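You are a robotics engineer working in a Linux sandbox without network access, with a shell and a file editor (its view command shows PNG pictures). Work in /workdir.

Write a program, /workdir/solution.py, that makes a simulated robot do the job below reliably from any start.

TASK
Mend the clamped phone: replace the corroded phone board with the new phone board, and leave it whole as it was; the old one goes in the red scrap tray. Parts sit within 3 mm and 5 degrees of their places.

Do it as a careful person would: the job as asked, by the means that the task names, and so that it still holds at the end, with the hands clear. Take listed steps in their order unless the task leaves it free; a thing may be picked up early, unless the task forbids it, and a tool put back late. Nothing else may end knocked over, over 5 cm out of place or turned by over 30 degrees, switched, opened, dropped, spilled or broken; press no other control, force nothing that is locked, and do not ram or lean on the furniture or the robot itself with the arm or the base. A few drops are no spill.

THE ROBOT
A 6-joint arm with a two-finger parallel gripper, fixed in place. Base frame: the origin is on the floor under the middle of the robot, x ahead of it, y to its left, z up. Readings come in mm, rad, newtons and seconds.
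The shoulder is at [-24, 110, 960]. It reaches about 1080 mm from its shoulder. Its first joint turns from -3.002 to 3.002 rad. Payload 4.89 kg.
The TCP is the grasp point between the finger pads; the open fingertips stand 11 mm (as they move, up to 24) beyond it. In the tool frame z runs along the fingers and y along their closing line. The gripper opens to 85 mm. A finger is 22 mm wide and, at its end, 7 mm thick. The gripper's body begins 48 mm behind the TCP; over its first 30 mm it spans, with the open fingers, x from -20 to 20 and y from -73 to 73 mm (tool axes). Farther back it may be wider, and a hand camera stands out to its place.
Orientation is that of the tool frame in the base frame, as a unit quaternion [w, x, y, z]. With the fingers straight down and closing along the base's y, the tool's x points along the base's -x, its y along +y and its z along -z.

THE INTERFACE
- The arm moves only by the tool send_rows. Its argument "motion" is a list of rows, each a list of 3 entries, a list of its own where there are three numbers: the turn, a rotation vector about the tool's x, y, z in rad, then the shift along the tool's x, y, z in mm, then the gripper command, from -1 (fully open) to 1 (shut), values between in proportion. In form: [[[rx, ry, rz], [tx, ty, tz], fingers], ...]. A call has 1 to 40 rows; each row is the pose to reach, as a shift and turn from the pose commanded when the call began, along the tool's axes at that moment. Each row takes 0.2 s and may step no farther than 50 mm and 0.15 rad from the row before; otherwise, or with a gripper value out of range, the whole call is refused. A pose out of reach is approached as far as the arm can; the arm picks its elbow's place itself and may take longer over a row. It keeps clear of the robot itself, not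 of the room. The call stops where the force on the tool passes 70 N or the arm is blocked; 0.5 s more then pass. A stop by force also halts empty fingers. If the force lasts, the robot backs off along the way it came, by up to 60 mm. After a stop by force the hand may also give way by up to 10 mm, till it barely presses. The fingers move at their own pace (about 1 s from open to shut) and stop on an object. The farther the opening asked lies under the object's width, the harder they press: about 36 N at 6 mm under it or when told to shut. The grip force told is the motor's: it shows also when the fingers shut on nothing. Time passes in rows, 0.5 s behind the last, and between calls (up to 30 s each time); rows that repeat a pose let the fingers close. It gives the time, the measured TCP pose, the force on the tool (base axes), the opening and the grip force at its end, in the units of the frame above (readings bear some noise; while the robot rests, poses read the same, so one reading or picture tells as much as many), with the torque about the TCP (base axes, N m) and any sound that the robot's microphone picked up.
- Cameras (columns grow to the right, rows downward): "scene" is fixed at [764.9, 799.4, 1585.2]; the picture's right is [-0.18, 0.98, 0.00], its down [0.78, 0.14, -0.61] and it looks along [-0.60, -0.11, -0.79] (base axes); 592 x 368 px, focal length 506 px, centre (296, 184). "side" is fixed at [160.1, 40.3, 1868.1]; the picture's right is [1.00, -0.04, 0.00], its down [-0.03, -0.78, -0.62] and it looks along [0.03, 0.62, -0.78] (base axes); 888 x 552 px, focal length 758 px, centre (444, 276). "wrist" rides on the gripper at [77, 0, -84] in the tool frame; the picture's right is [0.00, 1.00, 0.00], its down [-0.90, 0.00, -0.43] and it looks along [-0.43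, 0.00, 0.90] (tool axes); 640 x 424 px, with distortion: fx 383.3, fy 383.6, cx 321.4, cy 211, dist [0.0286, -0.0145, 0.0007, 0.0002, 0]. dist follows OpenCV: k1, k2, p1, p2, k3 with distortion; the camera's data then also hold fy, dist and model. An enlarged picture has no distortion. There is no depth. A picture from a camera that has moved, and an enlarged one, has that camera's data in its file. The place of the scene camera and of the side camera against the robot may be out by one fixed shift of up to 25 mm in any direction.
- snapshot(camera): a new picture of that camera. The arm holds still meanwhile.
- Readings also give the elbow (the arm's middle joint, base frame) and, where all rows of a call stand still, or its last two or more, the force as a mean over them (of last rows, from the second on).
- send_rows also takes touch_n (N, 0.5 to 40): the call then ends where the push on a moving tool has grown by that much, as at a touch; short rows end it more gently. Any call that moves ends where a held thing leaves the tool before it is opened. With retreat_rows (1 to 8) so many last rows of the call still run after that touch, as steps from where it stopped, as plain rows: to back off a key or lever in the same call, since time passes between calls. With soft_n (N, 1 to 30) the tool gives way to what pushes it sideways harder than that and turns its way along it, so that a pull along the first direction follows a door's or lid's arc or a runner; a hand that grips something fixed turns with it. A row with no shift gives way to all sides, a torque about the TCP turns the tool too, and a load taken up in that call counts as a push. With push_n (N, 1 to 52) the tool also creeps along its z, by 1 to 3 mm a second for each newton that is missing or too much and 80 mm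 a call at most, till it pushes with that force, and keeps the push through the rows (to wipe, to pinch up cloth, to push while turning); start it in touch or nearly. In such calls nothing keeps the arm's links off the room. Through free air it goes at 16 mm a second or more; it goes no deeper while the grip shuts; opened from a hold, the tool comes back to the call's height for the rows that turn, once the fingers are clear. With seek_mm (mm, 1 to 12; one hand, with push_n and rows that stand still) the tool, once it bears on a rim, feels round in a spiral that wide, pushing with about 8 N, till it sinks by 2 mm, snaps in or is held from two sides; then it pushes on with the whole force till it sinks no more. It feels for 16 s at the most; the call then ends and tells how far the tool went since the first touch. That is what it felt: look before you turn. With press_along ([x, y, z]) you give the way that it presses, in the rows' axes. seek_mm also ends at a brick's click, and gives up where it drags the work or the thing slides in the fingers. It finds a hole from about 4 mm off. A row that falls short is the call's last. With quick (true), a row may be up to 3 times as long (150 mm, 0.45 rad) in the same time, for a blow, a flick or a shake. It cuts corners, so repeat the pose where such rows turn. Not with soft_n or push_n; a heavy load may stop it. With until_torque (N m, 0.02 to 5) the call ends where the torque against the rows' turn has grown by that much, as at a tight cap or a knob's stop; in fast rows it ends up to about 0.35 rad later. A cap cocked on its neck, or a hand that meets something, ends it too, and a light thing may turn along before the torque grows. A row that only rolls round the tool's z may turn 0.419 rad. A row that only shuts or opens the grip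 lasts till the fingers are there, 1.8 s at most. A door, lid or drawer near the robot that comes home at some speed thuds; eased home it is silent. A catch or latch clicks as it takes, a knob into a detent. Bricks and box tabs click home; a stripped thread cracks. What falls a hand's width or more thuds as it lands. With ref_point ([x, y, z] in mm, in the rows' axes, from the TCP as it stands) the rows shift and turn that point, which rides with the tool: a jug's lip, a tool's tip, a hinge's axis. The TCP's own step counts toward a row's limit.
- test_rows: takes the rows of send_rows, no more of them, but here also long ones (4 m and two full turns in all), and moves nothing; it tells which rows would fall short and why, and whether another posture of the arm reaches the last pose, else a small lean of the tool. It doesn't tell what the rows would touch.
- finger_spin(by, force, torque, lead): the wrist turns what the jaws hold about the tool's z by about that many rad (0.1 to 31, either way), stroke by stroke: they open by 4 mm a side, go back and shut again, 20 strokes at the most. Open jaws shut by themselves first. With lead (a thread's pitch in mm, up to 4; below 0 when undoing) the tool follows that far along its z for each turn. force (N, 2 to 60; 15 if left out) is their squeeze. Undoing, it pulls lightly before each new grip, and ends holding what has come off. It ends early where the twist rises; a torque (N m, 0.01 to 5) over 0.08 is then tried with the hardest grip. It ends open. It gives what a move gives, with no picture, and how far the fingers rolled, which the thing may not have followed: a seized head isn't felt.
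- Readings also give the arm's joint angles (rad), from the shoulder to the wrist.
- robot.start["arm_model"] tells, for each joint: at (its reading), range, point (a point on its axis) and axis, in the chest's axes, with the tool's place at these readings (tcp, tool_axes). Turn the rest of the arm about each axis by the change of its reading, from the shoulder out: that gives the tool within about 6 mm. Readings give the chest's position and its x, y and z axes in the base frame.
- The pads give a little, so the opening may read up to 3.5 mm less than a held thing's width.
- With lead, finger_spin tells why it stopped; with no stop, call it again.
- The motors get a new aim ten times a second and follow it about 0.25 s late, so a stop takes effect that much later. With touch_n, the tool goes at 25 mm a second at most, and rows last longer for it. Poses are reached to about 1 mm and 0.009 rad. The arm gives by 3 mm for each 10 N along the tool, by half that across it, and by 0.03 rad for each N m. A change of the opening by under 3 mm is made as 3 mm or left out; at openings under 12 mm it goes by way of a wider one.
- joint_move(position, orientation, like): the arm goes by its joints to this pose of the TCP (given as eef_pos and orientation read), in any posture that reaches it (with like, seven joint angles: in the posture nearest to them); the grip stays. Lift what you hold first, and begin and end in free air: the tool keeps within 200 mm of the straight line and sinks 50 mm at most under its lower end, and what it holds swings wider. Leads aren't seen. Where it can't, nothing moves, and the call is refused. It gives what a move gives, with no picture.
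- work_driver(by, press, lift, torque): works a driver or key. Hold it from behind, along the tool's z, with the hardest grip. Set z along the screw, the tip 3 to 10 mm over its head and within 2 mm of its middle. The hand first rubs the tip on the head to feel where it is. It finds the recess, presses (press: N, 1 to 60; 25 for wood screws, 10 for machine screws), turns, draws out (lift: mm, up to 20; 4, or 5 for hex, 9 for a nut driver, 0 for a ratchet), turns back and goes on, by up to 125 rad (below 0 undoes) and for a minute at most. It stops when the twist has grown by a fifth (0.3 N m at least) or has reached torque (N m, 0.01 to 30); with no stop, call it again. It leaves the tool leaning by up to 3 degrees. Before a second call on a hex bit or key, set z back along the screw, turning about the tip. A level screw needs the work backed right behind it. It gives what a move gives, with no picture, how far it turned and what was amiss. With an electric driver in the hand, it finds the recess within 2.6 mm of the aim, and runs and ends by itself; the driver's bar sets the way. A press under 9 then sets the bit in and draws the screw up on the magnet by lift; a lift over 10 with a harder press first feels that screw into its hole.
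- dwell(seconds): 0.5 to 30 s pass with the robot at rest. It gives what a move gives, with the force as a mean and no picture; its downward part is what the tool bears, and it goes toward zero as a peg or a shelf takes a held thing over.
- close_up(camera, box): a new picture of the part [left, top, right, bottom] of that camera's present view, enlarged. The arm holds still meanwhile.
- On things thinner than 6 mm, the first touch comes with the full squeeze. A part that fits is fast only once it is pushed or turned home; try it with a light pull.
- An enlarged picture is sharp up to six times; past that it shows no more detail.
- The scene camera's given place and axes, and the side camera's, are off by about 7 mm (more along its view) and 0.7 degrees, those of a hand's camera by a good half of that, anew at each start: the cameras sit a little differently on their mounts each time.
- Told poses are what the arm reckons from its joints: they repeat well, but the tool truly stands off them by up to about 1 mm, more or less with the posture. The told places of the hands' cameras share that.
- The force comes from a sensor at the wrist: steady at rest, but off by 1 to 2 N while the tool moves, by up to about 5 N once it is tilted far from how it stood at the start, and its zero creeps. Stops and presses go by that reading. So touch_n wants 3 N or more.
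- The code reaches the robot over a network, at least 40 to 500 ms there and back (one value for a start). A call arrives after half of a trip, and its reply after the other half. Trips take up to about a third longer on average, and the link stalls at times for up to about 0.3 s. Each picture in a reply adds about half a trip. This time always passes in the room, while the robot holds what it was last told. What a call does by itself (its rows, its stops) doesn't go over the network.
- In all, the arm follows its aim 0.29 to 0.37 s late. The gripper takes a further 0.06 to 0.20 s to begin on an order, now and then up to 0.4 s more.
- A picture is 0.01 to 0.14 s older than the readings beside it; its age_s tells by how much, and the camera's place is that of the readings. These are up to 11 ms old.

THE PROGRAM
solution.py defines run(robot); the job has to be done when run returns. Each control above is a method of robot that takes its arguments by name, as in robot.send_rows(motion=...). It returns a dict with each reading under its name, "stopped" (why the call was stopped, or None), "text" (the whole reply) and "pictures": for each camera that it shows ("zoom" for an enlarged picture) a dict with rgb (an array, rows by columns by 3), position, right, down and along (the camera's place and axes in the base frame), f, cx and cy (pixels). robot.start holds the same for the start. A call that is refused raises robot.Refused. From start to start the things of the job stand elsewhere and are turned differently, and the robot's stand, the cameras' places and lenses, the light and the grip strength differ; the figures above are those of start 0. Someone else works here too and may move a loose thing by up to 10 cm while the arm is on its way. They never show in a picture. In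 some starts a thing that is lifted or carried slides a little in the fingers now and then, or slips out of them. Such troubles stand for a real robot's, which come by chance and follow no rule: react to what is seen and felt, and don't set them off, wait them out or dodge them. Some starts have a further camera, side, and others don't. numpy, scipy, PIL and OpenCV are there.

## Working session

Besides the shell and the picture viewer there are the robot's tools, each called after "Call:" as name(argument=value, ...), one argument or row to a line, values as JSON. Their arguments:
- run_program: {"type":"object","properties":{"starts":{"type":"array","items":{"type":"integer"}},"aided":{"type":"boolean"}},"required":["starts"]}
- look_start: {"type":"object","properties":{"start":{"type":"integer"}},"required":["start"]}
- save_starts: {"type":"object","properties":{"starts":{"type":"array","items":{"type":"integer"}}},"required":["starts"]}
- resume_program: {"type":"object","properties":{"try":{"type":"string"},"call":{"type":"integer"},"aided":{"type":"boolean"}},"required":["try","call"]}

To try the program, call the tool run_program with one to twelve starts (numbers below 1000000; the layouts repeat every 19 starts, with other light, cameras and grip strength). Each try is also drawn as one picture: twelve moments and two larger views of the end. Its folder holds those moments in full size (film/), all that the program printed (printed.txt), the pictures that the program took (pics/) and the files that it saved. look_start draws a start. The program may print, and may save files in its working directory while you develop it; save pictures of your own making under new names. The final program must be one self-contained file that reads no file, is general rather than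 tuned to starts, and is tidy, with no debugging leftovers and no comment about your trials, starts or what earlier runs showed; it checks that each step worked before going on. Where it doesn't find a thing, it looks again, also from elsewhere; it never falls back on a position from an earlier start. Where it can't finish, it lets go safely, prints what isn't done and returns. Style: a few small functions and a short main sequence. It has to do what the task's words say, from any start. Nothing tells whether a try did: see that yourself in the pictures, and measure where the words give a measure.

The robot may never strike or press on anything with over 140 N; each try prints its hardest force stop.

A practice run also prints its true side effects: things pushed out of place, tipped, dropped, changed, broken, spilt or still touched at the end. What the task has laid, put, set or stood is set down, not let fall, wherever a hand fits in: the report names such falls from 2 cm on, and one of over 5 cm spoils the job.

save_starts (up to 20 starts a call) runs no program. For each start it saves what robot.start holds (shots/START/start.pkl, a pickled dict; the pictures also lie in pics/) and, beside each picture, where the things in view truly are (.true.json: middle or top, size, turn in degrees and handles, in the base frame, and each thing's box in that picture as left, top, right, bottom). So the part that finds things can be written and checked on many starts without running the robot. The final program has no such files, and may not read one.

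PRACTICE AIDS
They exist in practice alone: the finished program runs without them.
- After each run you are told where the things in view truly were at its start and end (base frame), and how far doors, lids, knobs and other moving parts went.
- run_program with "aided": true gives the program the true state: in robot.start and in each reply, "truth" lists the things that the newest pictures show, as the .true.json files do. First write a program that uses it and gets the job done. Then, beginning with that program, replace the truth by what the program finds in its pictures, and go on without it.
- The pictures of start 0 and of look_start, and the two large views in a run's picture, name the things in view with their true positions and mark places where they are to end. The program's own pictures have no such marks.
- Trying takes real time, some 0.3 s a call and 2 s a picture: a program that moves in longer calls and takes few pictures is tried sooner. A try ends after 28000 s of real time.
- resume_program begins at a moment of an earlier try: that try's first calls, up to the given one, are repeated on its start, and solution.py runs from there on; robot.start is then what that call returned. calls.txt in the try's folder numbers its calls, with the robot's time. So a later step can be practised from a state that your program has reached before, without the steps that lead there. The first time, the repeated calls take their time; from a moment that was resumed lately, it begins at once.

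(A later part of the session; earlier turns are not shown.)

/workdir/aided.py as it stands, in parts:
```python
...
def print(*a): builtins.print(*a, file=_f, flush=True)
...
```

```bash
cd /workdir && cat > ds.py <<'EOF'
import pickle, cv2, numpy as np, glob
def load(run):
    L = pickle.load(open(f'runs/{run}/log.pkl','rb'))
    for e in L:
        if 'pic' in e:
            e['pic']['rgb'] = cv2.imdecode(e['pic']['rgb'], 1)
    return L
RUNS = ['014_start0','014_start8','014_start9'] + [f'016_start{i}' for i in (1,2,3,4,5,6,7,10,11,12,13,14)]
def sheet(ims, cols, out, labels=None, scale=1.0):
    H=max(i.shape[0] for i in ims); W=max(i.shape[1] for i in ims); T=[]
    for k,i in enumerate(ims):
        t=np.zeros((H,W,3),np.uint8); t[:i.shape[0],:i.shape[1]]=i if i.ndim==3 else i[...,None]
        if scale!=1: t=cv2.resize(t,None,fx=scale,fy=scale,interpolation=cv2.INTER_AREA)
        if labels: cv2.putText(t,str(labels[k]),(3,14),0,0.45,(255,0,0),1)
        T.append(t)
    while len(T)%cols: T.append(T[0]*0)
    cv2.imwrite(out,np.vstack([np.hstack(T[i:i+cols]) for i in range(0,len(T),cols)])[...,::-1])
EOF
python -c "
from ds import *
L=load('016_start2')
print([e['tag'] for e in L])
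E=[e for e in L if e['tag'].startswith('pre') or e['tag']=='tray']
sheet([e['pic']['rgb'] for e in E][:12],3,'view/a.png',[e['tag'] for e in E])
print({k:v for k,v in L[3]['pic'].items() if k!='rgb'})
"
```

```text
['start', 'high', 'survey', 'survey', 'cal', 'cal', 'cal', 'cal', 'cal', 'topz', 'pre ribbed phone cover', 'lifted ribbed phone cover', 'over ribbed phone cover', 'put ribbed phone cover', 'pre loudspeaker module', 'lifted loudspeaker module', 'over loudspeaker module', 'put loudspeaker module', 'pre thick battery', 'lifted thick battery', 'over thick battery', 'put thick battery', 'pre inner frame', 'lifted inner frame', 'over inner frame', 'put inner frame', 'tray', 'pre corroded phone board', 'lifted corroded phone board', 'over corroded phone board', 'put corroded phone board', 'pre new phone board', 'lifted new phone board', 'over new phone board', 'seated new phone board', 'pre inner frame', 'lifted inner frame', 'over inner frame', 'seated inner frame', 'pre thick battery', 'lifted thick battery', 'over thick battery', 'seated thick battery', 'pre loudspeaker module', 'lifted loudspeaker module', 'over loudspeaker module', 'seated loudspeaker module', 'pre ribbed phone cover', 'lifted ribbed phone cover', 'over ribbed phone cover', 'seated ribbed phone cover', 'end']
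{'position': array([ 492.2,  512. , 1033.9]), 'right': array([-0.7081,  0.7061, -0.0011]), 'down': array([0.6362, 0.6386, 0.433 ]), 'along': array([ 0.3065,  0.3059, -0.9013]), 'f': 383.3, 'cx': 321.4, 'cy': 211.0, 'fy': 383.6, 'dist': array([ 0.0286, -0.0145,  0.0007,  0.0002,  0.    ]), 'model': 'radial', 'age_s': 0.026}
```

View /workdir/view/a.png

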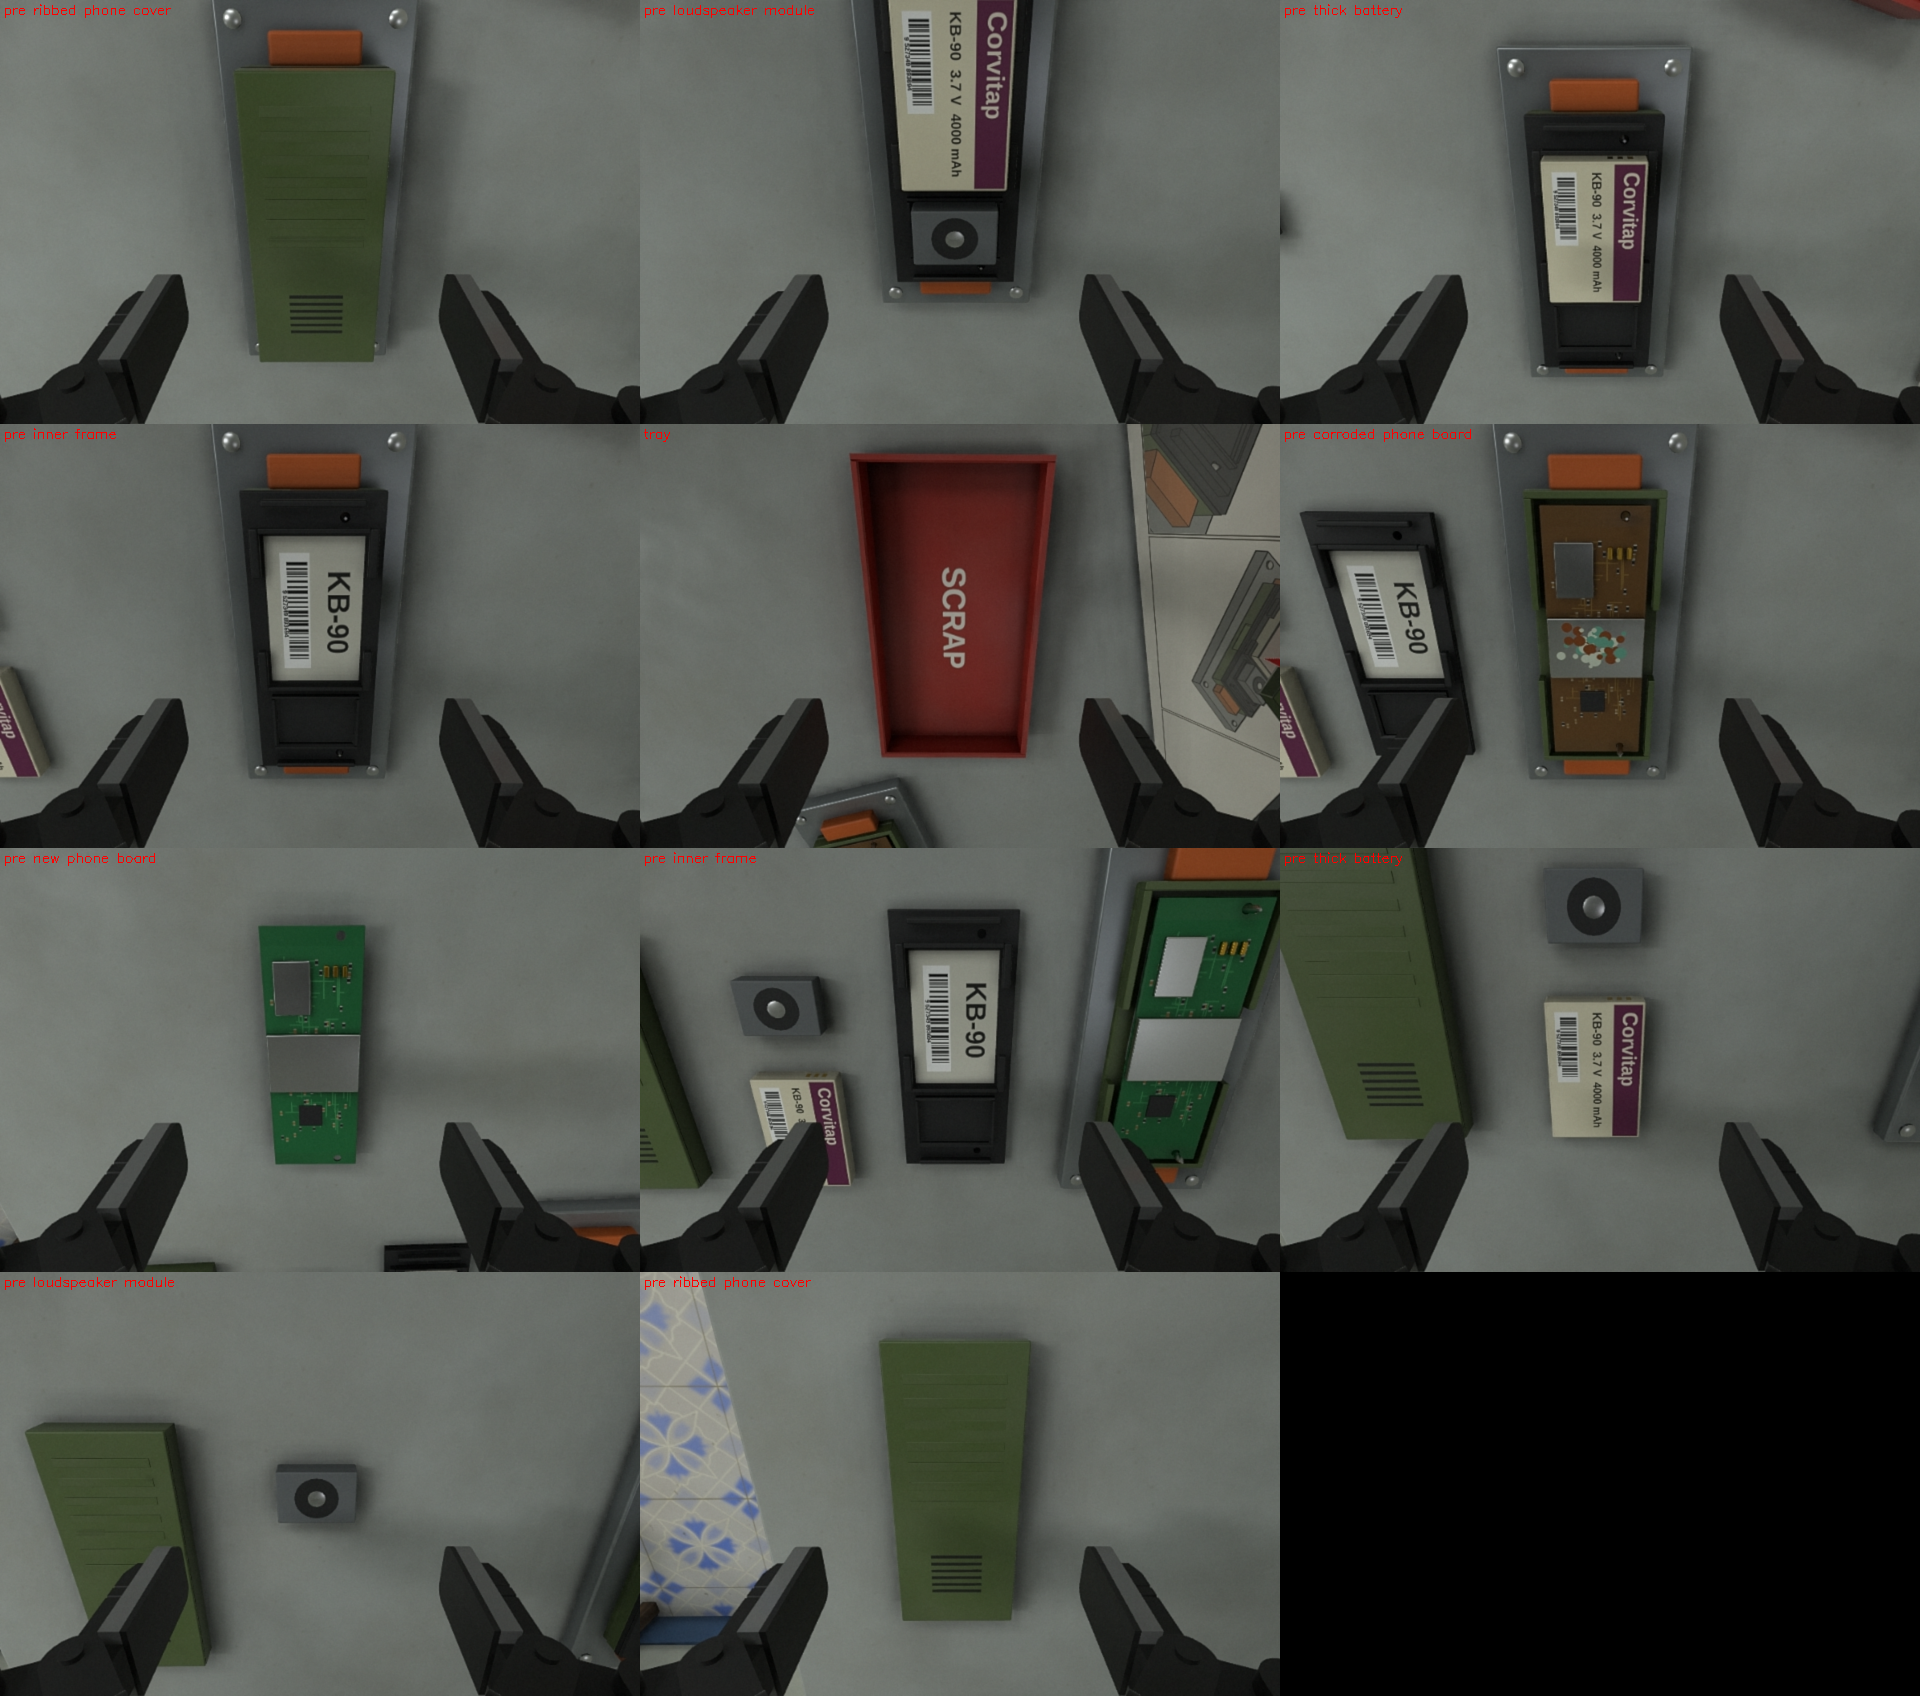

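```bash
cd /workdir && python -c "
from ds import *
L=load('016_start2')
E=[e for e in L if e['tag'].startswith('over') or e['tag'] in ('high','survey')]
sheet([e['pic']['rgb'] for e in E][:12],3,'view/a.png',[e['tag'] for e in E])
"
```

```text
(no output)
```

View /workdir/view/a.png

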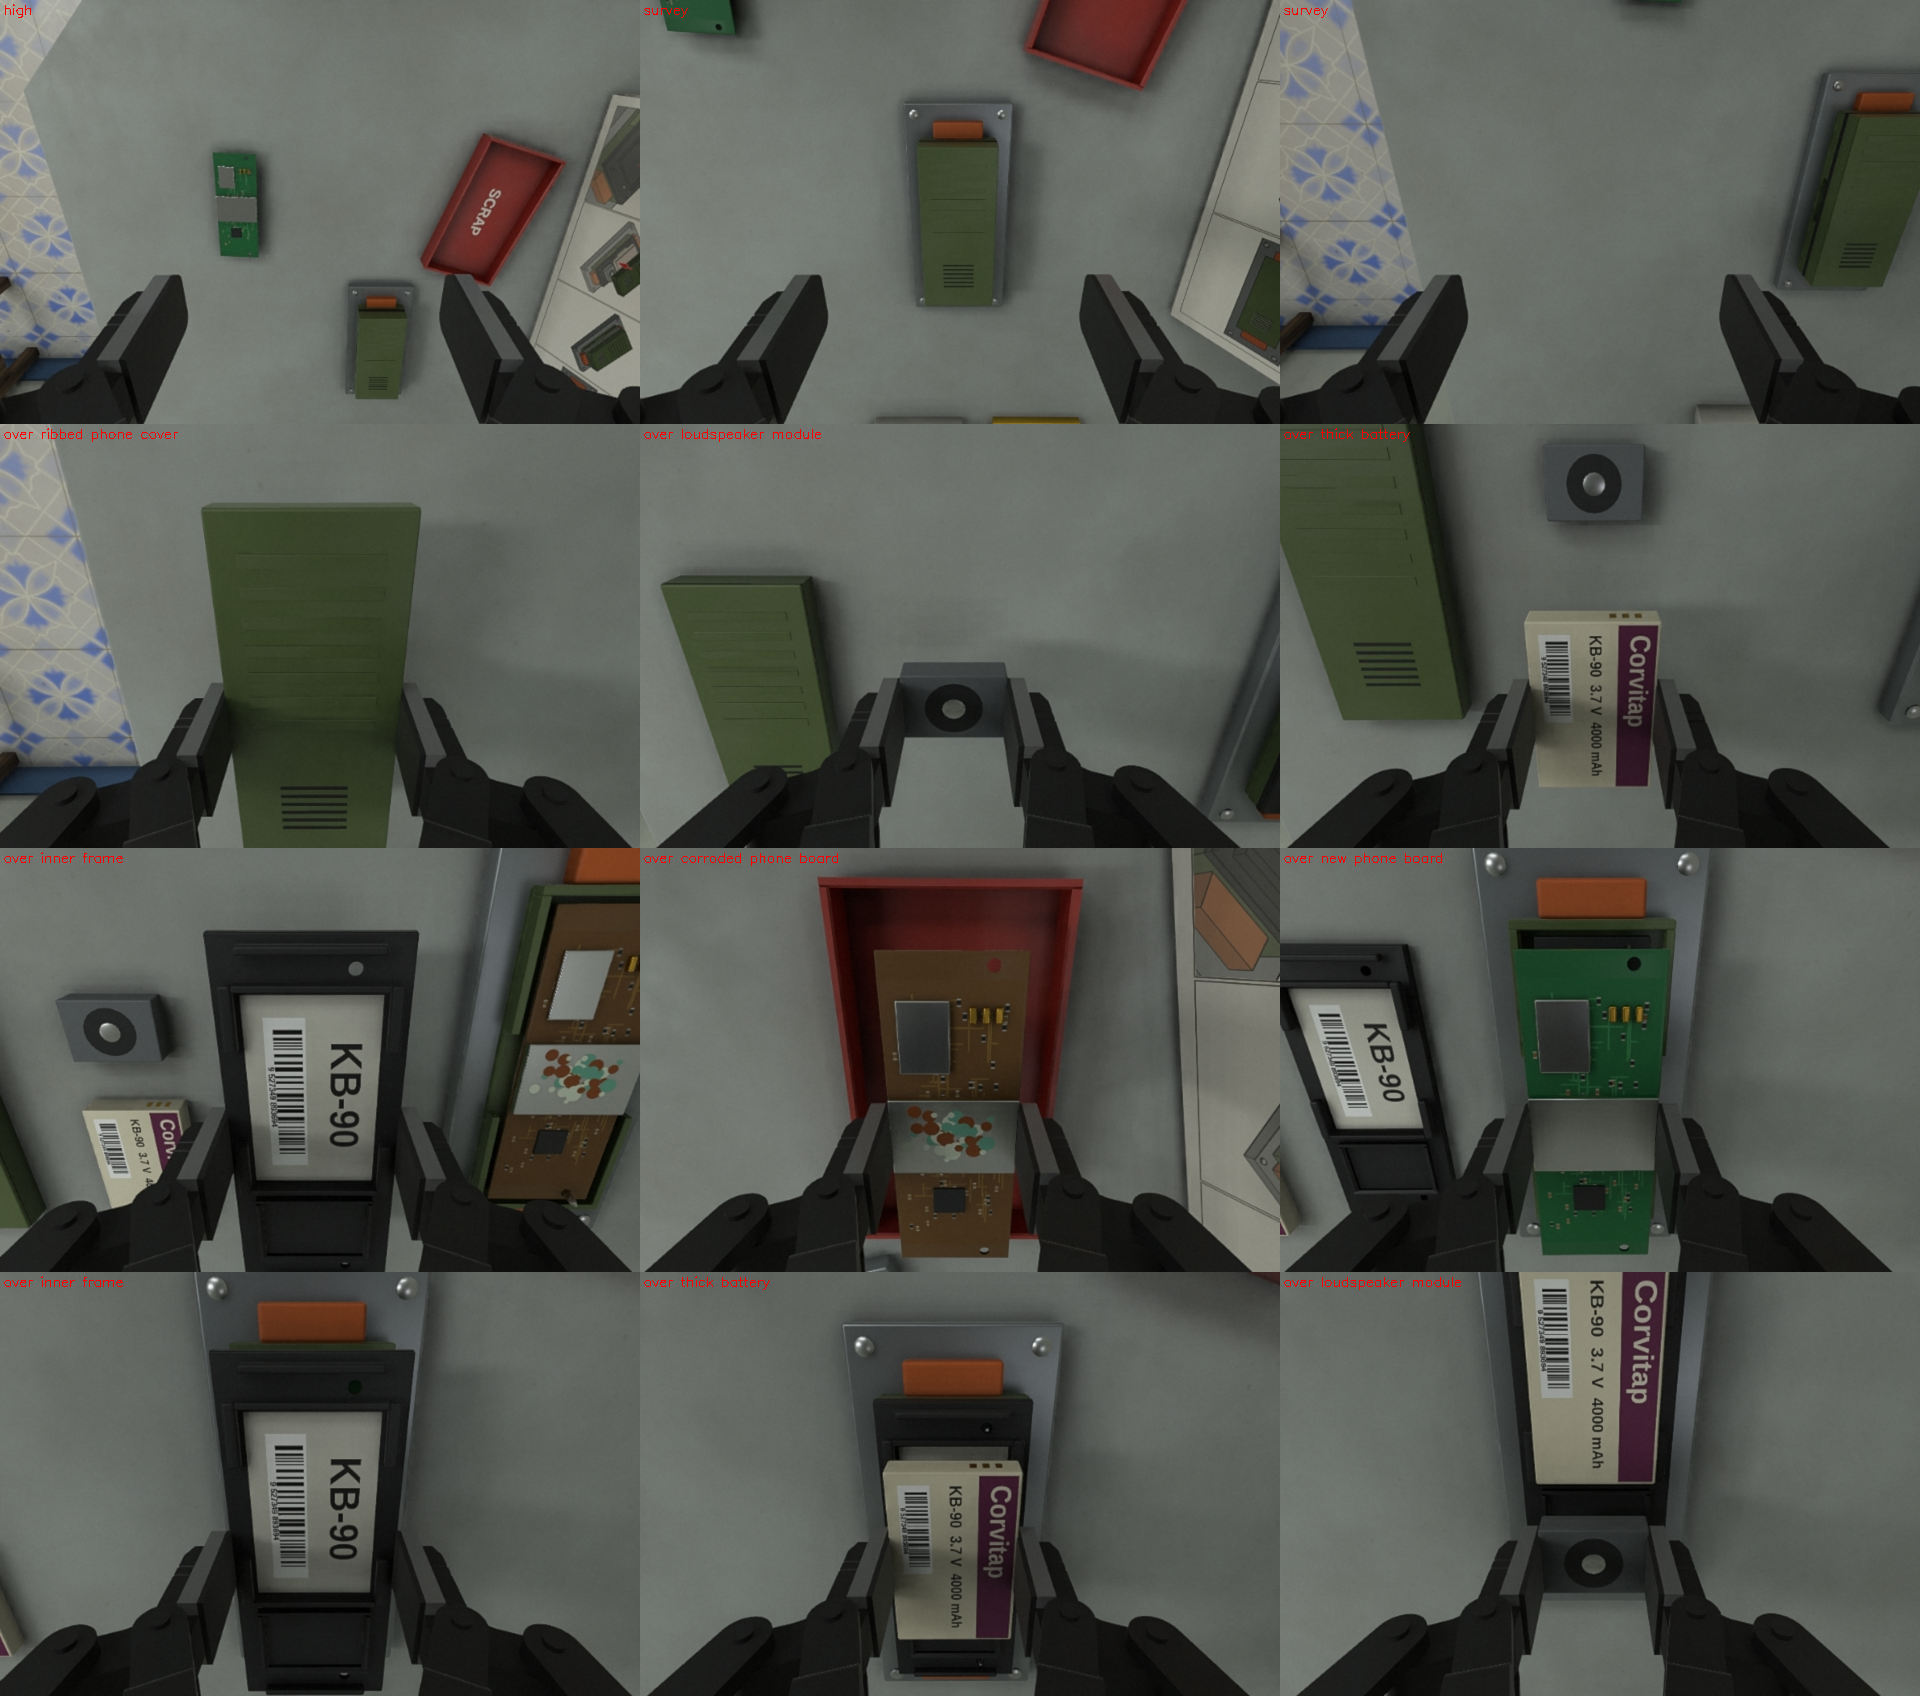

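```bash
cd /workdir && python -c "
from ds import *
ims=[];lab=[]
for r in RUNS:
    L=load(r)
    e=[e for e in L if e['tag']=='pre thick battery'][-1]
    ims.append(e['pic']['rgb']); lab.append(r)
    print(r,[tuple(int(x) for x in np.median(e['pic']['rgb'][:260].reshape(-1,3),0)) for e in L if 'pic' in e and e['cam']=='wrist'][::6])
sheet(ims,4,'view/a.png',lab,0.75)
"
```

```text
014_start0 [(169, 169, 160), (138, 137, 130), (164, 164, 155), (144, 143, 133), (159, 151, 142), (131, 128, 120), (154, 152, 144), (167, 167, 158), (146, 145, 136)]
014_start8 [(126, 128, 121), (110, 110, 105), (122, 123, 117), (113, 114, 107), (118, 113, 108), (122, 123, 117), (118, 118, 112), (127, 128, 122), (112, 113, 107)]
014_start9 [(158, 167, 169), (131, 139, 141), (156, 166, 168), (152, 160, 160), (158, 158, 160), (139, 148, 149), (153, 160, 162), (163, 172, 174), (126, 134, 134)]
016_start1 [(147, 147, 141), (132, 131, 126), (139, 139, 133), (112, 113, 106), (117, 106, 100), (128, 128, 122), (136, 136, 130), (137, 137, 130), (120, 120, 115)]
016_start2 [(115, 120, 114), (94, 98, 93), (100, 104, 99), (85, 89, 84), (94, 89, 85), (111, 116, 110), (103, 107, 101), (108, 112, 107), (96, 100, 95)]
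016_start3 [(154, 160, 155), (116, 120, 116), (138, 144, 139), (127, 132, 127), (156, 159, 154), (146, 152, 147), (137, 142, 137), (142, 148, 143), (130, 134, 130)]
016_start4 [(135, 144, 142), (109, 117, 115), (104, 113, 111), (86, 92, 89), (102, 105, 103), (95, 101, 99), (94, 101, 99), (96, 104, 101), (93, 100, 97)]
016_start5 [(126, 125, 120), (114, 112, 108), (108, 107, 103), (104, 103, 98), (105, 97, 93), (116, 115, 111), (111, 109, 105), (119, 119, 114), (105, 104, 100)]
016_start6 [(111, 113, 111), (80, 81, 79), (94, 96, 94), (91, 93, 89), (99, 95, 93), (93, 95, 92), (93, 94, 92), (107, 108, 106), (87, 88, 85)]
016_start7 [(149, 147, 139), (115, 96, 89), (118, 106, 100), (124, 122, 114), (122, 100, 94), (136, 135, 126), (117, 106, 100), (139, 138, 129), (99, 84, 75)]
016_start10 [(114, 118, 114), (85, 87, 85), (100, 104, 101), (88, 91, 88), (92, 73, 66), (93, 96, 94), (88, 90, 88), (96, 99, 95), (87, 89, 87)]
016_start11 [(145, 155, 160), (113, 118, 123), (131, 142, 146), (118, 127, 130), (120, 121, 125), (110, 118, 121), (123, 132, 136), (123, 132, 137), (114, 123, 127)]
016_start12 [(157, 159, 153), (141, 142, 138), (133, 135, 129), (130, 132, 125), (135, 125, 120), (126, 128, 122), (139, 136, 131), (137, 138, 133), (125, 123, 117)]
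016_start13 [(125, 129, 124), (96, 94, 91), (94, 97, 93), (88, 90, 86), (113, 112, 107), (109, 112, 107), (89, 90, 85), (107, 110, 105), (99, 102, 96)]
016_start14 [(138, 137, 133), (121, 121, 117), (103, 103, 100), (100, 100, 96), (114, 106, 101), (109, 109, 105), (111, 110, 106), (123, 122, 118), (111, 110, 106)]
```

View /workdir/view/a.png

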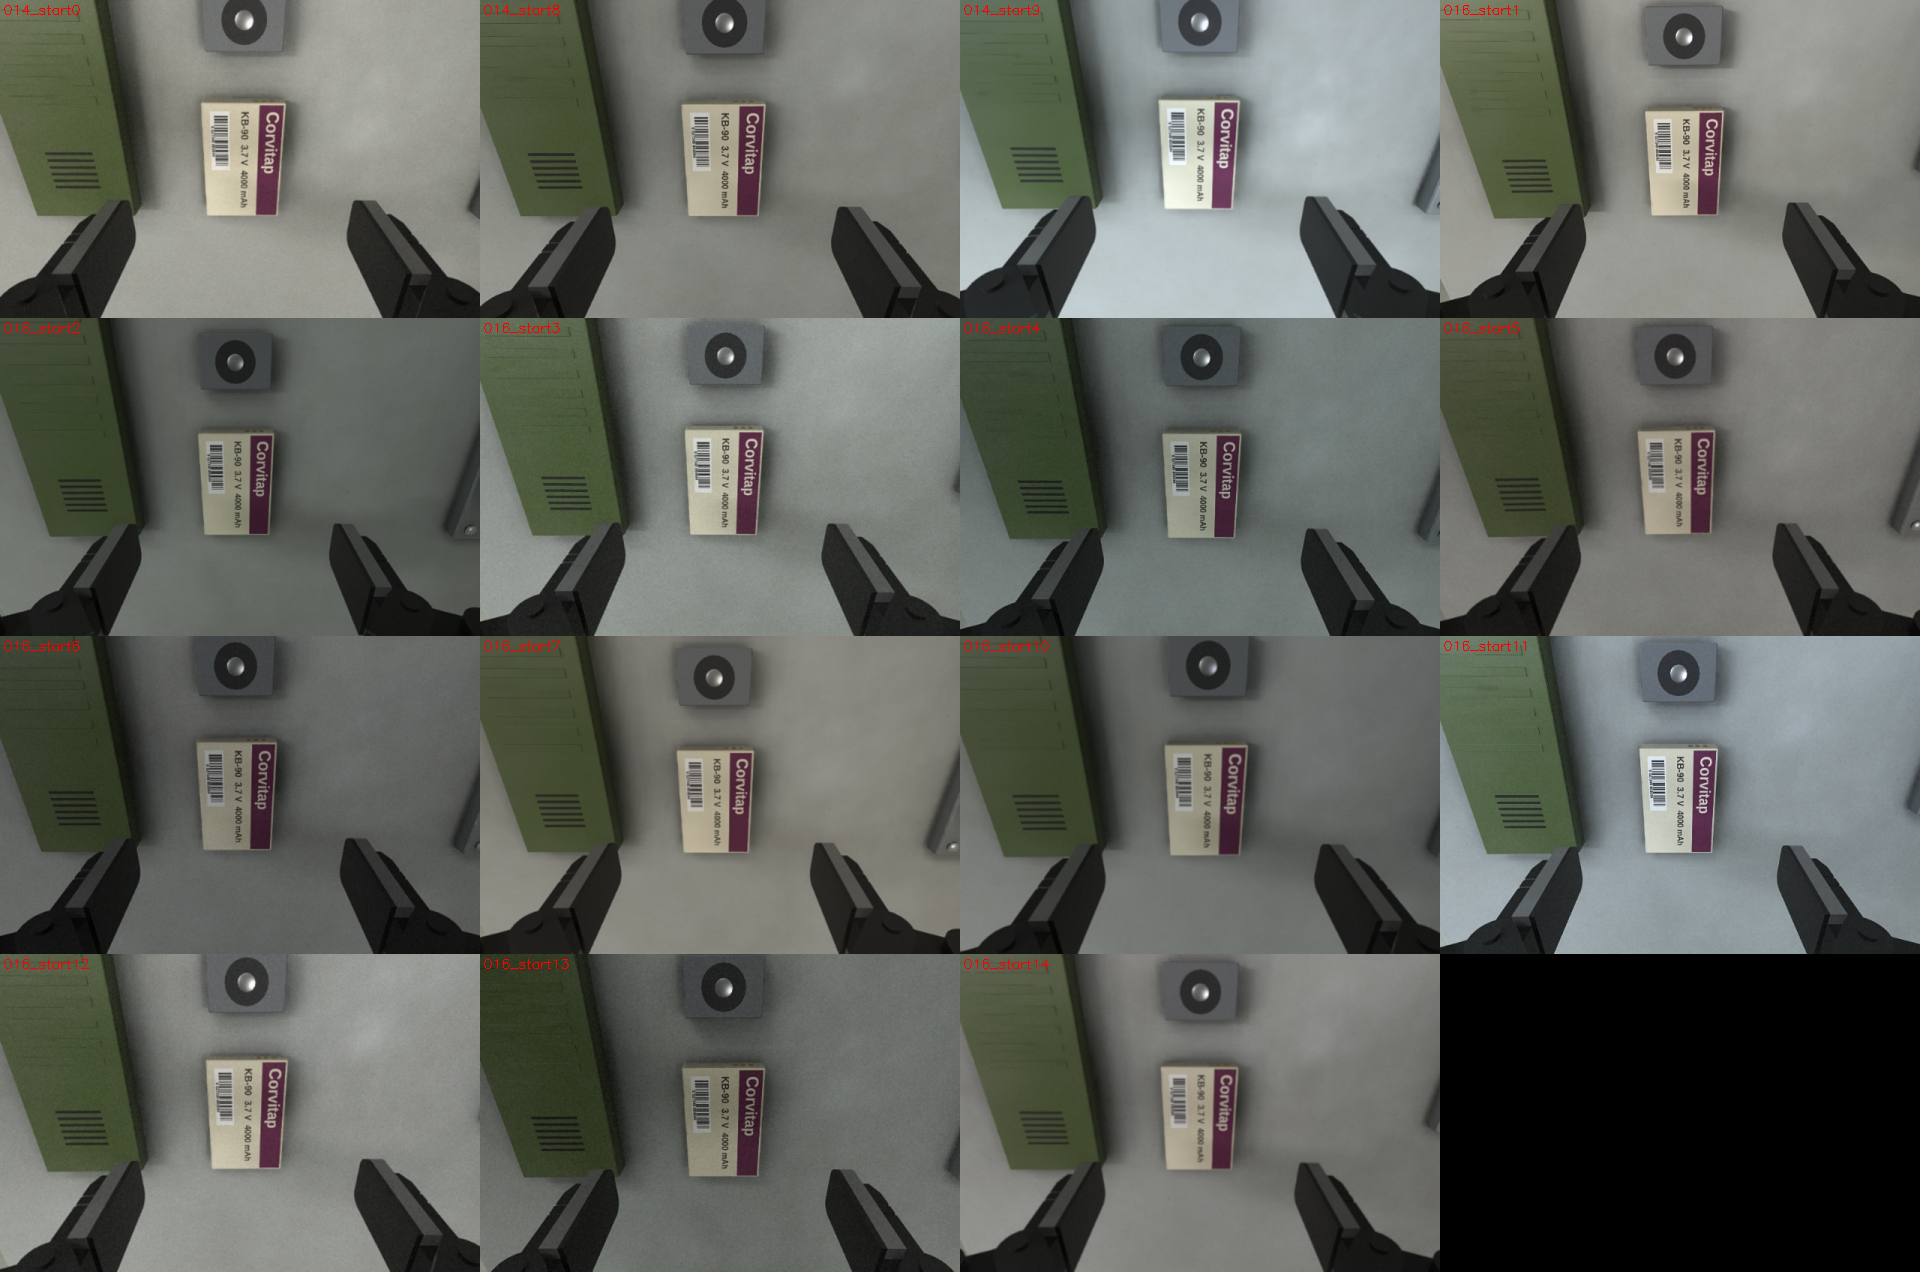

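```bash
cd /workdir && cat > v0.py <<'EOF'
import numpy as np, cv2
from scipy.spatial.transform import Rotation as Rot
from scipy.optimize import least_squares
np.set_printoptions(precision=2, suppress=True, linewidth=200)
def pose(x, y, z, yaw, pitch=0, roll=0):
    T = np.eye(4); T[:3, :3] = Rot.from_euler("ZYX", [yaw, pitch, roll]).as_matrix(); T[:3, 3] = x, y, z
    return T
def nudge(d):
    T = np.eye(4); T[:3, :3] = Rot.from_rotvec(d[3:]).as_matrix(); T[:3, 3] = d[:3]
    return T
def apply(T, pts): return pts @ T[:3, :3].T + T[:3, 3]
class View:
    def __init__(self, pic, mount=np.eye(4)):
        self.pic = pic
        self.told = np.eye(4); self.told[:3] = np.array([pic["right"], pic["down"], pic["along"], pic["position"]]).T
        self.told[:3,:3] = Rot.from_matrix(self.told[:3,:3]).as_matrix()
        self.T = self.told @ mount
        rgb = pic["rgb"].astype(np.float32)
        self.seen = np.ones(rgb.shape[:2], np.uint8)
        white = np.median(rgb[:260].reshape(-1, 3), axis=0)
        self.rgb = rgb / white
    def project(self, pts, T=None):
        T = self.T if T is None else T
        pic = self.pic
        q = (pts - T[:3, 3]) @ T[:3, :3]
        x, y = q[..., 0] / q[..., 2], q[..., 1] / q[..., 2]
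        k1, k2, p1, p2, _ = pic.get("dist", np.zeros(5))
        r2 = x * x + y * y; s = 1 + k1 * r2 + k2 * r2 * r2
        x, y = x * s + 2 * p1 * x * y + p2 * (r2 + 2 * x * x), y * s + p1 * (r2 + 2 * y * y) + 2 * p2 * x * y
        return np.stack([pic["cx"] + pic["f"] * x, pic["cy"] + pic.get("fy", pic["f"]) * y], -1) - OFF
OFF = 0.5
def sample(img, px):
    px = px.astype(np.float32)
    return cv2.remap(img, px[..., 0], px[..., 1], cv2.INTER_LINEAR, borderMode=cv2.BORDER_REPLICATE)
def feat(rgb):
    l = np.log(rgb + 0.05)
    return np.stack([l.mean(-1), l[..., 0] - l[..., 1], l[..., 2] - l[..., 1]], -1)
def olive(rgb):
    f = feat(rgb)
    return np.exp(-0.5 * (((f[..., 1] + 0.15) / 0.12) ** 2 + ((f[..., 2] + 0.5) / 0.2) ** 2))
def outline(size, eye, step=2.0):
    half = np.array(size) / 2; mid = np.array([0, 0, half[2]]); P = []; Tn = []
    for a in range(3):
        b, c = (a + 1) % 3, (a + 2) % 3
        for sb in (-1, 1):
            for sc in (-1, 1):
                if (sb * (eye - mid)[b] > half[b]) != (sc * (eye - mid)[c] > half[c]):
                    t = np.arange(-half[a] + 1.5, half[a] - 1.4, step)
                    p = np.zeros((len(t), 3)); p[:, a] = t; p[:, b] = sb * half[b]; p[:, c] = sc * half[c]
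                    P.append(p + mid); Tn.append(np.tile(np.eye(3)[a], (len(t), 1)))
    return np.vstack(P), np.vstack(Tn)
def match(view, T, size, like, reach):
    eye = apply(np.linalg.inv(T), view.T[:3, 3])
    P, Tn = outline(size, eye)
    px = view.project(apply(T, P)); t = view.project(apply(T, P + Tn)) - px
    t /= np.linalg.norm(t, axis=1, keepdims=True); n = t[:, ::-1] * [1, -1]
    n *= np.sign(((px - view.project(apply(T, np.array([0, 0, size[2] / 2])))) * n).sum(1))[:, None]
    s = np.arange(-reach - 4, reach + 4.1, 0.5)
    prof = np.mean([sample(view.rgb, px[:, None] + s[None, :, None] * n[:, None] + k * t[:, None]) for k in (-1.5, 0, 1.5)], axis=0)
    g = np.linalg.norm(prof[:, 10:-6] - prof[:, 6:-10], axis=-1)
    L = like(prof)
    gate = np.clip(L[:, 2:-14] - L[:, 14:-2], 0, 1)
    ss = s[8:-8]
    peak = np.zeros_like(g, bool); peak[:, 1:-1] = (g[:, 1:-1] >= g[:, :-2]) & (g[:, 1:-1] > g[:, 2:])
    sc = peak * g * gate * np.exp(-0.5 * (ss / reach) ** 2)
    k = np.clip(sc.argmax(1), 1, len(ss) - 2); i = np.arange(len(k))
    a, b, c = g[i, k - 1], g[i, k], g[i, k + 1]
    d = ss[k] + 0.25 * (a - c) / np.minimum(a - 2 * b + c, -1e-6)
    h, w = view.rgb.shape[:2]
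    ok = (sc[i, k] > 0.03) & (px[:, 0] > 4) & (px[:, 0] < w - 5) & (px[:, 1] > 4) & (px[:, 1] < h - 5)
    return P[ok], (px + d[:, None] * n)[ok], n[ok], ok.mean()
def calibrate(pics, T, size, fitsize=False):
    mount = np.eye(4); size = np.array(size, float)
    views = [View(p) for p in pics]
    m = np.zeros(6)
    for reach in (25, 16, 8, 4, 2, 2):
        for v in views: v.T = v.told @ nudge(m)
        M = [match(v, T, size, olive, reach) for v in views]
        def res(x):
            Tp = T @ nudge([x[6], x[7], 0, 0, 0, x[8]])
            k = 1 + np.array([x[9], x[10], 0]) * fitsize
            r = [((v.project(apply(Tp, P * k), v.told @ nudge(x[:6])) - q) * n).sum(1) for v, (P, q, n, _) in zip(views, M)]
            return np.concatenate(r + [x[:6] / [4, 4, 4, .007, .007, .007] * 0.5, x[9:]])
        s = least_squares(res, np.r_[m, 0, 0, 0, 0, 0], loss="cauchy", f_scale=reach / 5, x_scale=[1, 1, 1, .005, .005, .005, 1, 1, .01, .01, .01])
        m = s.x[:6]; T = T @ nudge([s.x[6], s.x[7], 0, 0, 0, s.x[8]])
        if fitsize and reach <= 4: size[:2] *= 1 + s.x[9:]
    r = s.fun; out = []; k = 0
    for P, *_ in M: out.append(np.median(np.abs(r[k:k + len(P)]))); k += len(P)
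    return m, T, size, np.array(out), np.array([x[3] for x in M])
if __name__ == "__main__":
    from ds import *
    import pickle
    CAL = {}
    for r in RUNS:
        L = load(r)
        c = [t for t in L[2]["truth"] if "cover" in t["name"]][0]
        z = [e for e in L if e["tag"] == "topz"][0]["z"]
        pics = [e["pic"] for e in L if e["tag"] == "cal"] + [L[2]["pic"]]
        T0 = pose(*c["centre"][:2], z - 12.3, np.radians(c["yaw"]))
        m, T, size, res, frac = calibrate(pics, T0, (135, 56, 12.3), True)
        print(r, "mount", m[:3], np.degrees(m[3:]), "d", (T - T0)[:2, 3], round(np.degrees(np.arctan2(T[1, 0], T[0, 0])), 2), "size", size, round(z, 1), "res", res, frac)
        CAL[r] = (m, T)
    pickle.dump(CAL, open("cal.pkl", "wb"))
EOF
python v0.py
```

```text
014_start0 mount [-0.15  6.56  4.6 ] [0.55 0.02 0.1 ] d [-0.16  1.14] 44.89 size [135.32  56.13  12.3 ] 787.5 res [0.22 0.14 0.26 0.11 0.27 0.19] [0.98 0.99 0.99 0.9  0.88 0.87]
014_start8 mount [-0.7   3.2   7.76] [ 0.12 -0.17  0.4 ] d [-1.54 -0.27] 44.84 size [134.63  55.9   12.3 ] 787.2 res [0.22 0.18 0.26 0.12 0.3  0.22] [0.99 1.   1.   0.96 0.9  0.87]
014_start9 mount [1.48 7.04 0.15] [-0.02 -0.04 -0.06] d [ 0.98 -0.24] 44.91 size [135.06  56.    12.3 ] 786.9 res [0.17 0.15 0.22 0.2  0.13 0.16] [0.98 0.99 0.99 0.94 0.87 0.91]
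016_start1 mount [-0.36  4.14 -4.83] [ 0.65 -0.24  0.51] d [-0.   -0.07] 44.86 size [135.78  56.33  12.3 ] 787.3 res [0.31 0.17 0.34 0.14 0.31 0.22] [1.   1.   0.98 0.89 0.89 0.89]
016_start2 mount [  2.5    2.39 -10.17] [0.65 0.05 0.13] d [-0.96  0.97] 44.96 size [135.34  56.12  12.3 ] 787.5 res [0.38 0.24 0.34 0.12 0.22 0.28] [0.99 1.   0.99 0.99 0.93 0.94]
016_start3 mount [-1.24  2.06 -4.33] [ 0.04 -0.02 -0.16] d [-1.04  1.03] 45.0 size [135.27  56.17  12.3 ] 787.6 res [0.31 0.18 0.29 0.16 0.26 0.27] [0.94 1.   1.   0.97 0.94 0.91]
016_start4 mount [-0.49  0.21 -3.38] [ 0.14 -0.11 -0.01] d [-0.26 -0.72] 44.99 size [135.22  56.18  12.3 ] 787.4 res [0.19 0.15 0.4  0.12 0.31 0.16] [0.99 0.99 0.97 0.96 0.92 0.96]
016_start5 mount [ 2.85  2.56 -5.7 ] [ 0.66 -0.23  0.55] d [0.76 0.51] 44.92 size [134.5   55.78  12.3 ] 787.1 res [0.25 0.17 0.33 0.17 0.25 0.28] [0.98 1.   0.92 0.9  0.9  0.93]
016_start6 mount [-0.55  3.44 -2.42] [0.16 0.26 0.03] d [ 0.12 -0.86] 44.95 size [135.73  56.36  12.3 ] 787.7 res [0.22 0.2  0.32 0.15 0.27 0.15] [0.99 0.99 1.   0.96 0.94 0.95]
016_start7 mount [ 3.08  0.98 -9.24] [ 0.17 -0.17  0.13] d [-0.51  0.02] 44.79 size [135.23  56.12  12.3 ] 787.3 res [0.24 0.16 1.18 0.13 0.18 0.21] [0.98 1.   0.09 0.97 1.   0.95]
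016_start10 mount [-4.45  2.03  3.43] [ 0.08  0.26 -0.08] d [ 1.17 -0.41] 45.07 size [135.49  56.22  12.3 ] 787.1 res [0.34 0.14 0.37 0.13 0.38 0.22] [0.98 0.99 1.   0.91 0.9  0.88]
016_start11 mount [ 0.31 -0.22 -5.27] [0.14 0.13 0.58] d [ 0.03 -1.52] 44.8 size [135.34  56.19  12.3 ] 787.3 res [0.24 0.2  0.32 0.14 0.17 0.22] [1.   1.   0.91 1.   0.96 0.98]
016_start12 mount [-3.84  1.76  4.02] [-0.38  0.32  0.24] d [-0.52 -0.6 ] 44.99 size [135.27  56.12  12.3 ] 786.9 res [0.19 0.19 0.23 0.14 0.21 0.22] [0.99 0.96 0.99 0.9  0.89 0.91]
016_start13 mount [ 0.22 -1.9   2.97] [-0.34 -0.24  0.08] d [-0.99  0.61] 44.95 size [135.02  55.98  12.3 ] 787.4 res [0.29 0.17 0.27 0.15 0.25 0.17] [1.   0.99 0.94 0.98 0.85 0.95]
016_start14 mount [  0.66   0.88 -10.31] [ 0.5  -0.15  0.09] d [-0.72 -0.34] 44.79 size [136.24  56.55  12.3 ] 787.0 res [0.3  0.19 0.34 0.1  0.29 0.16] [0.99 0.99 0.96 0.78 0.86 0.86]
```

```bash
cd /workdir && cat > t1.py <<'EOF'
from v0 import *
from ds import *
import pickle
CAL = {}
for r in RUNS:
    L = load(r)
    c = [t for t in L[2]["truth"] if "cover" in t["name"]][0]
    z = [e for e in L if e["tag"] == "topz"][0]["z"]
    pics = [e["pic"] for e in L if e["tag"] == "cal"] + [L[2]["pic"]]
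    T0 = pose(*c["centre"][:2], z - 12.3, np.radians(c["yaw"]))
    m, T, size, res, frac = calibrate(pics, T0, (135, 56, 12.3), False)
    print(r, "mount", m[:3], np.degrees(m[3:]), "res", res)
    CAL[r] = (m, T)
pickle.dump(CAL, open("cal.pkl", "wb"))
S = 8
u, v = np.meshgrid(np.arange(-95, 95, 1 / S), np.arange(42, -42, -1 / S))
acc = {}
for r in RUNS:
    L = load(r); m, T = CAL[r]
    for tag, k, z in (("pre ribbed phone cover", 0, 12.3), ("pre thick battery", 0, 10), ("pre loudspeaker module", 0, 10), ("pre inner frame", 0, 0), ("pre corroded phone board", 0, -6), ("seated new phone board", 0, -6)):
        e = [e for e in L if e["tag"] == tag][k]
        V = View(e["pic"], nudge(m))
        im = sample(V.rgb, V.project(apply(T, np.stack([u, v, 0 * u + z], -1))))
        acc.setdefault(tag, []).append(im)
ims = []
for k, a in acc.items():
    im = np.clip(np.median(a, 0) * 140, 0, 255).astype(np.uint8).copy()
    for x in range(-90, 91, 10):
        cv2.line(im, ((x + 95) * S, 0), ((x + 95) * S, 12), (255, 255, 0)); cv2.putText(im, str(x), ((x + 95) * S + 2, 26), 0, 0.5, (255, 255, 0))
    for y in range(-40, 41, 10):
        cv2.line(im, (0, (42 - y) * S), (12, (42 - y) * S), (255, 255, 0)); cv2.putText(im, str(y), (14, (42 - y) * S + 4), 0, 0.5, (255, 255, 0))
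    ims.append(im)
pickle.dump({k: np.median(a, 0) for k, a in acc.items()}, open("tex.pkl", "wb"))
sheet(ims[:3], 1, "view/a.png"); sheet(ims[3:], 1, "view/b.png")
EOF
python t1.py
```

```text
014_start0 mount [-0.15  6.48  4.97] [0.52 0.01 0.09] res [0.22 0.14 0.28 0.11 0.26 0.19]
014_start8 mount [-0.73  3.3   7.38] [ 0.15 -0.16  0.41] res [0.29 0.2  0.27 0.12 0.3  0.22]
014_start9 mount [1.46 6.95 0.18] [-0.05 -0.04 -0.07] res [0.16 0.13 0.2  0.18 0.17 0.15]
016_start1 mount [-0.31  3.74 -3.83] [ 0.52 -0.25  0.49] res [0.29 0.15 0.35 0.14 0.25 0.31]
016_start2 mount [ 2.46  2.4  -9.78] [0.65 0.06 0.12] res [0.39 0.23 0.4  0.11 0.21 0.38]
016_start3 mount [-1.21  1.91 -3.92] [-0.01 -0.03 -0.16] res [0.35 0.21 0.28 0.15 0.25 0.35]
016_start4 mount [-0.49  0.12 -3.01] [ 0.1  -0.11 -0.04] res [0.26 0.18 0.43 0.12 0.27 0.2 ]
016_start5 mount [ 2.84  2.81 -6.4 ] [ 0.74 -0.22  0.58] res [0.26 0.17 0.34 0.17 0.3  0.25]
016_start6 mount [-0.61  3.21 -1.43] [0.08 0.27 0.02] res [0.27 0.21 0.3  0.17 0.31 0.19]
016_start7 mount [ 3.05  0.99 -8.91] [ 0.17 -0.16  0.13] res [0.24 0.15 1.25 0.12 0.17 0.24]
016_start10 mount [-4.44  1.94  4.02] [ 0.04  0.27 -0.09] res [0.36 0.15 0.37 0.14 0.35 0.34]
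016_start11 mount [ 0.29 -0.26 -4.78] [0.12 0.14 0.58] res [0.25 0.22 0.33 0.13 0.21 0.25]
016_start12 mount [-3.84  1.74  4.36] [-0.39  0.32  0.24] res [0.19 0.21 0.21 0.15 0.22 0.2 ]
016_start13 mount [ 0.22 -1.9   2.94] [-0.33 -0.24  0.08] res [0.29 0.16 0.28 0.15 0.25 0.17]
016_start14 mount [ 0.74  0.18 -8.61] [ 0.27 -0.17  0.09] res [0.31 0.23 0.35 0.09 0.29 0.32]
```

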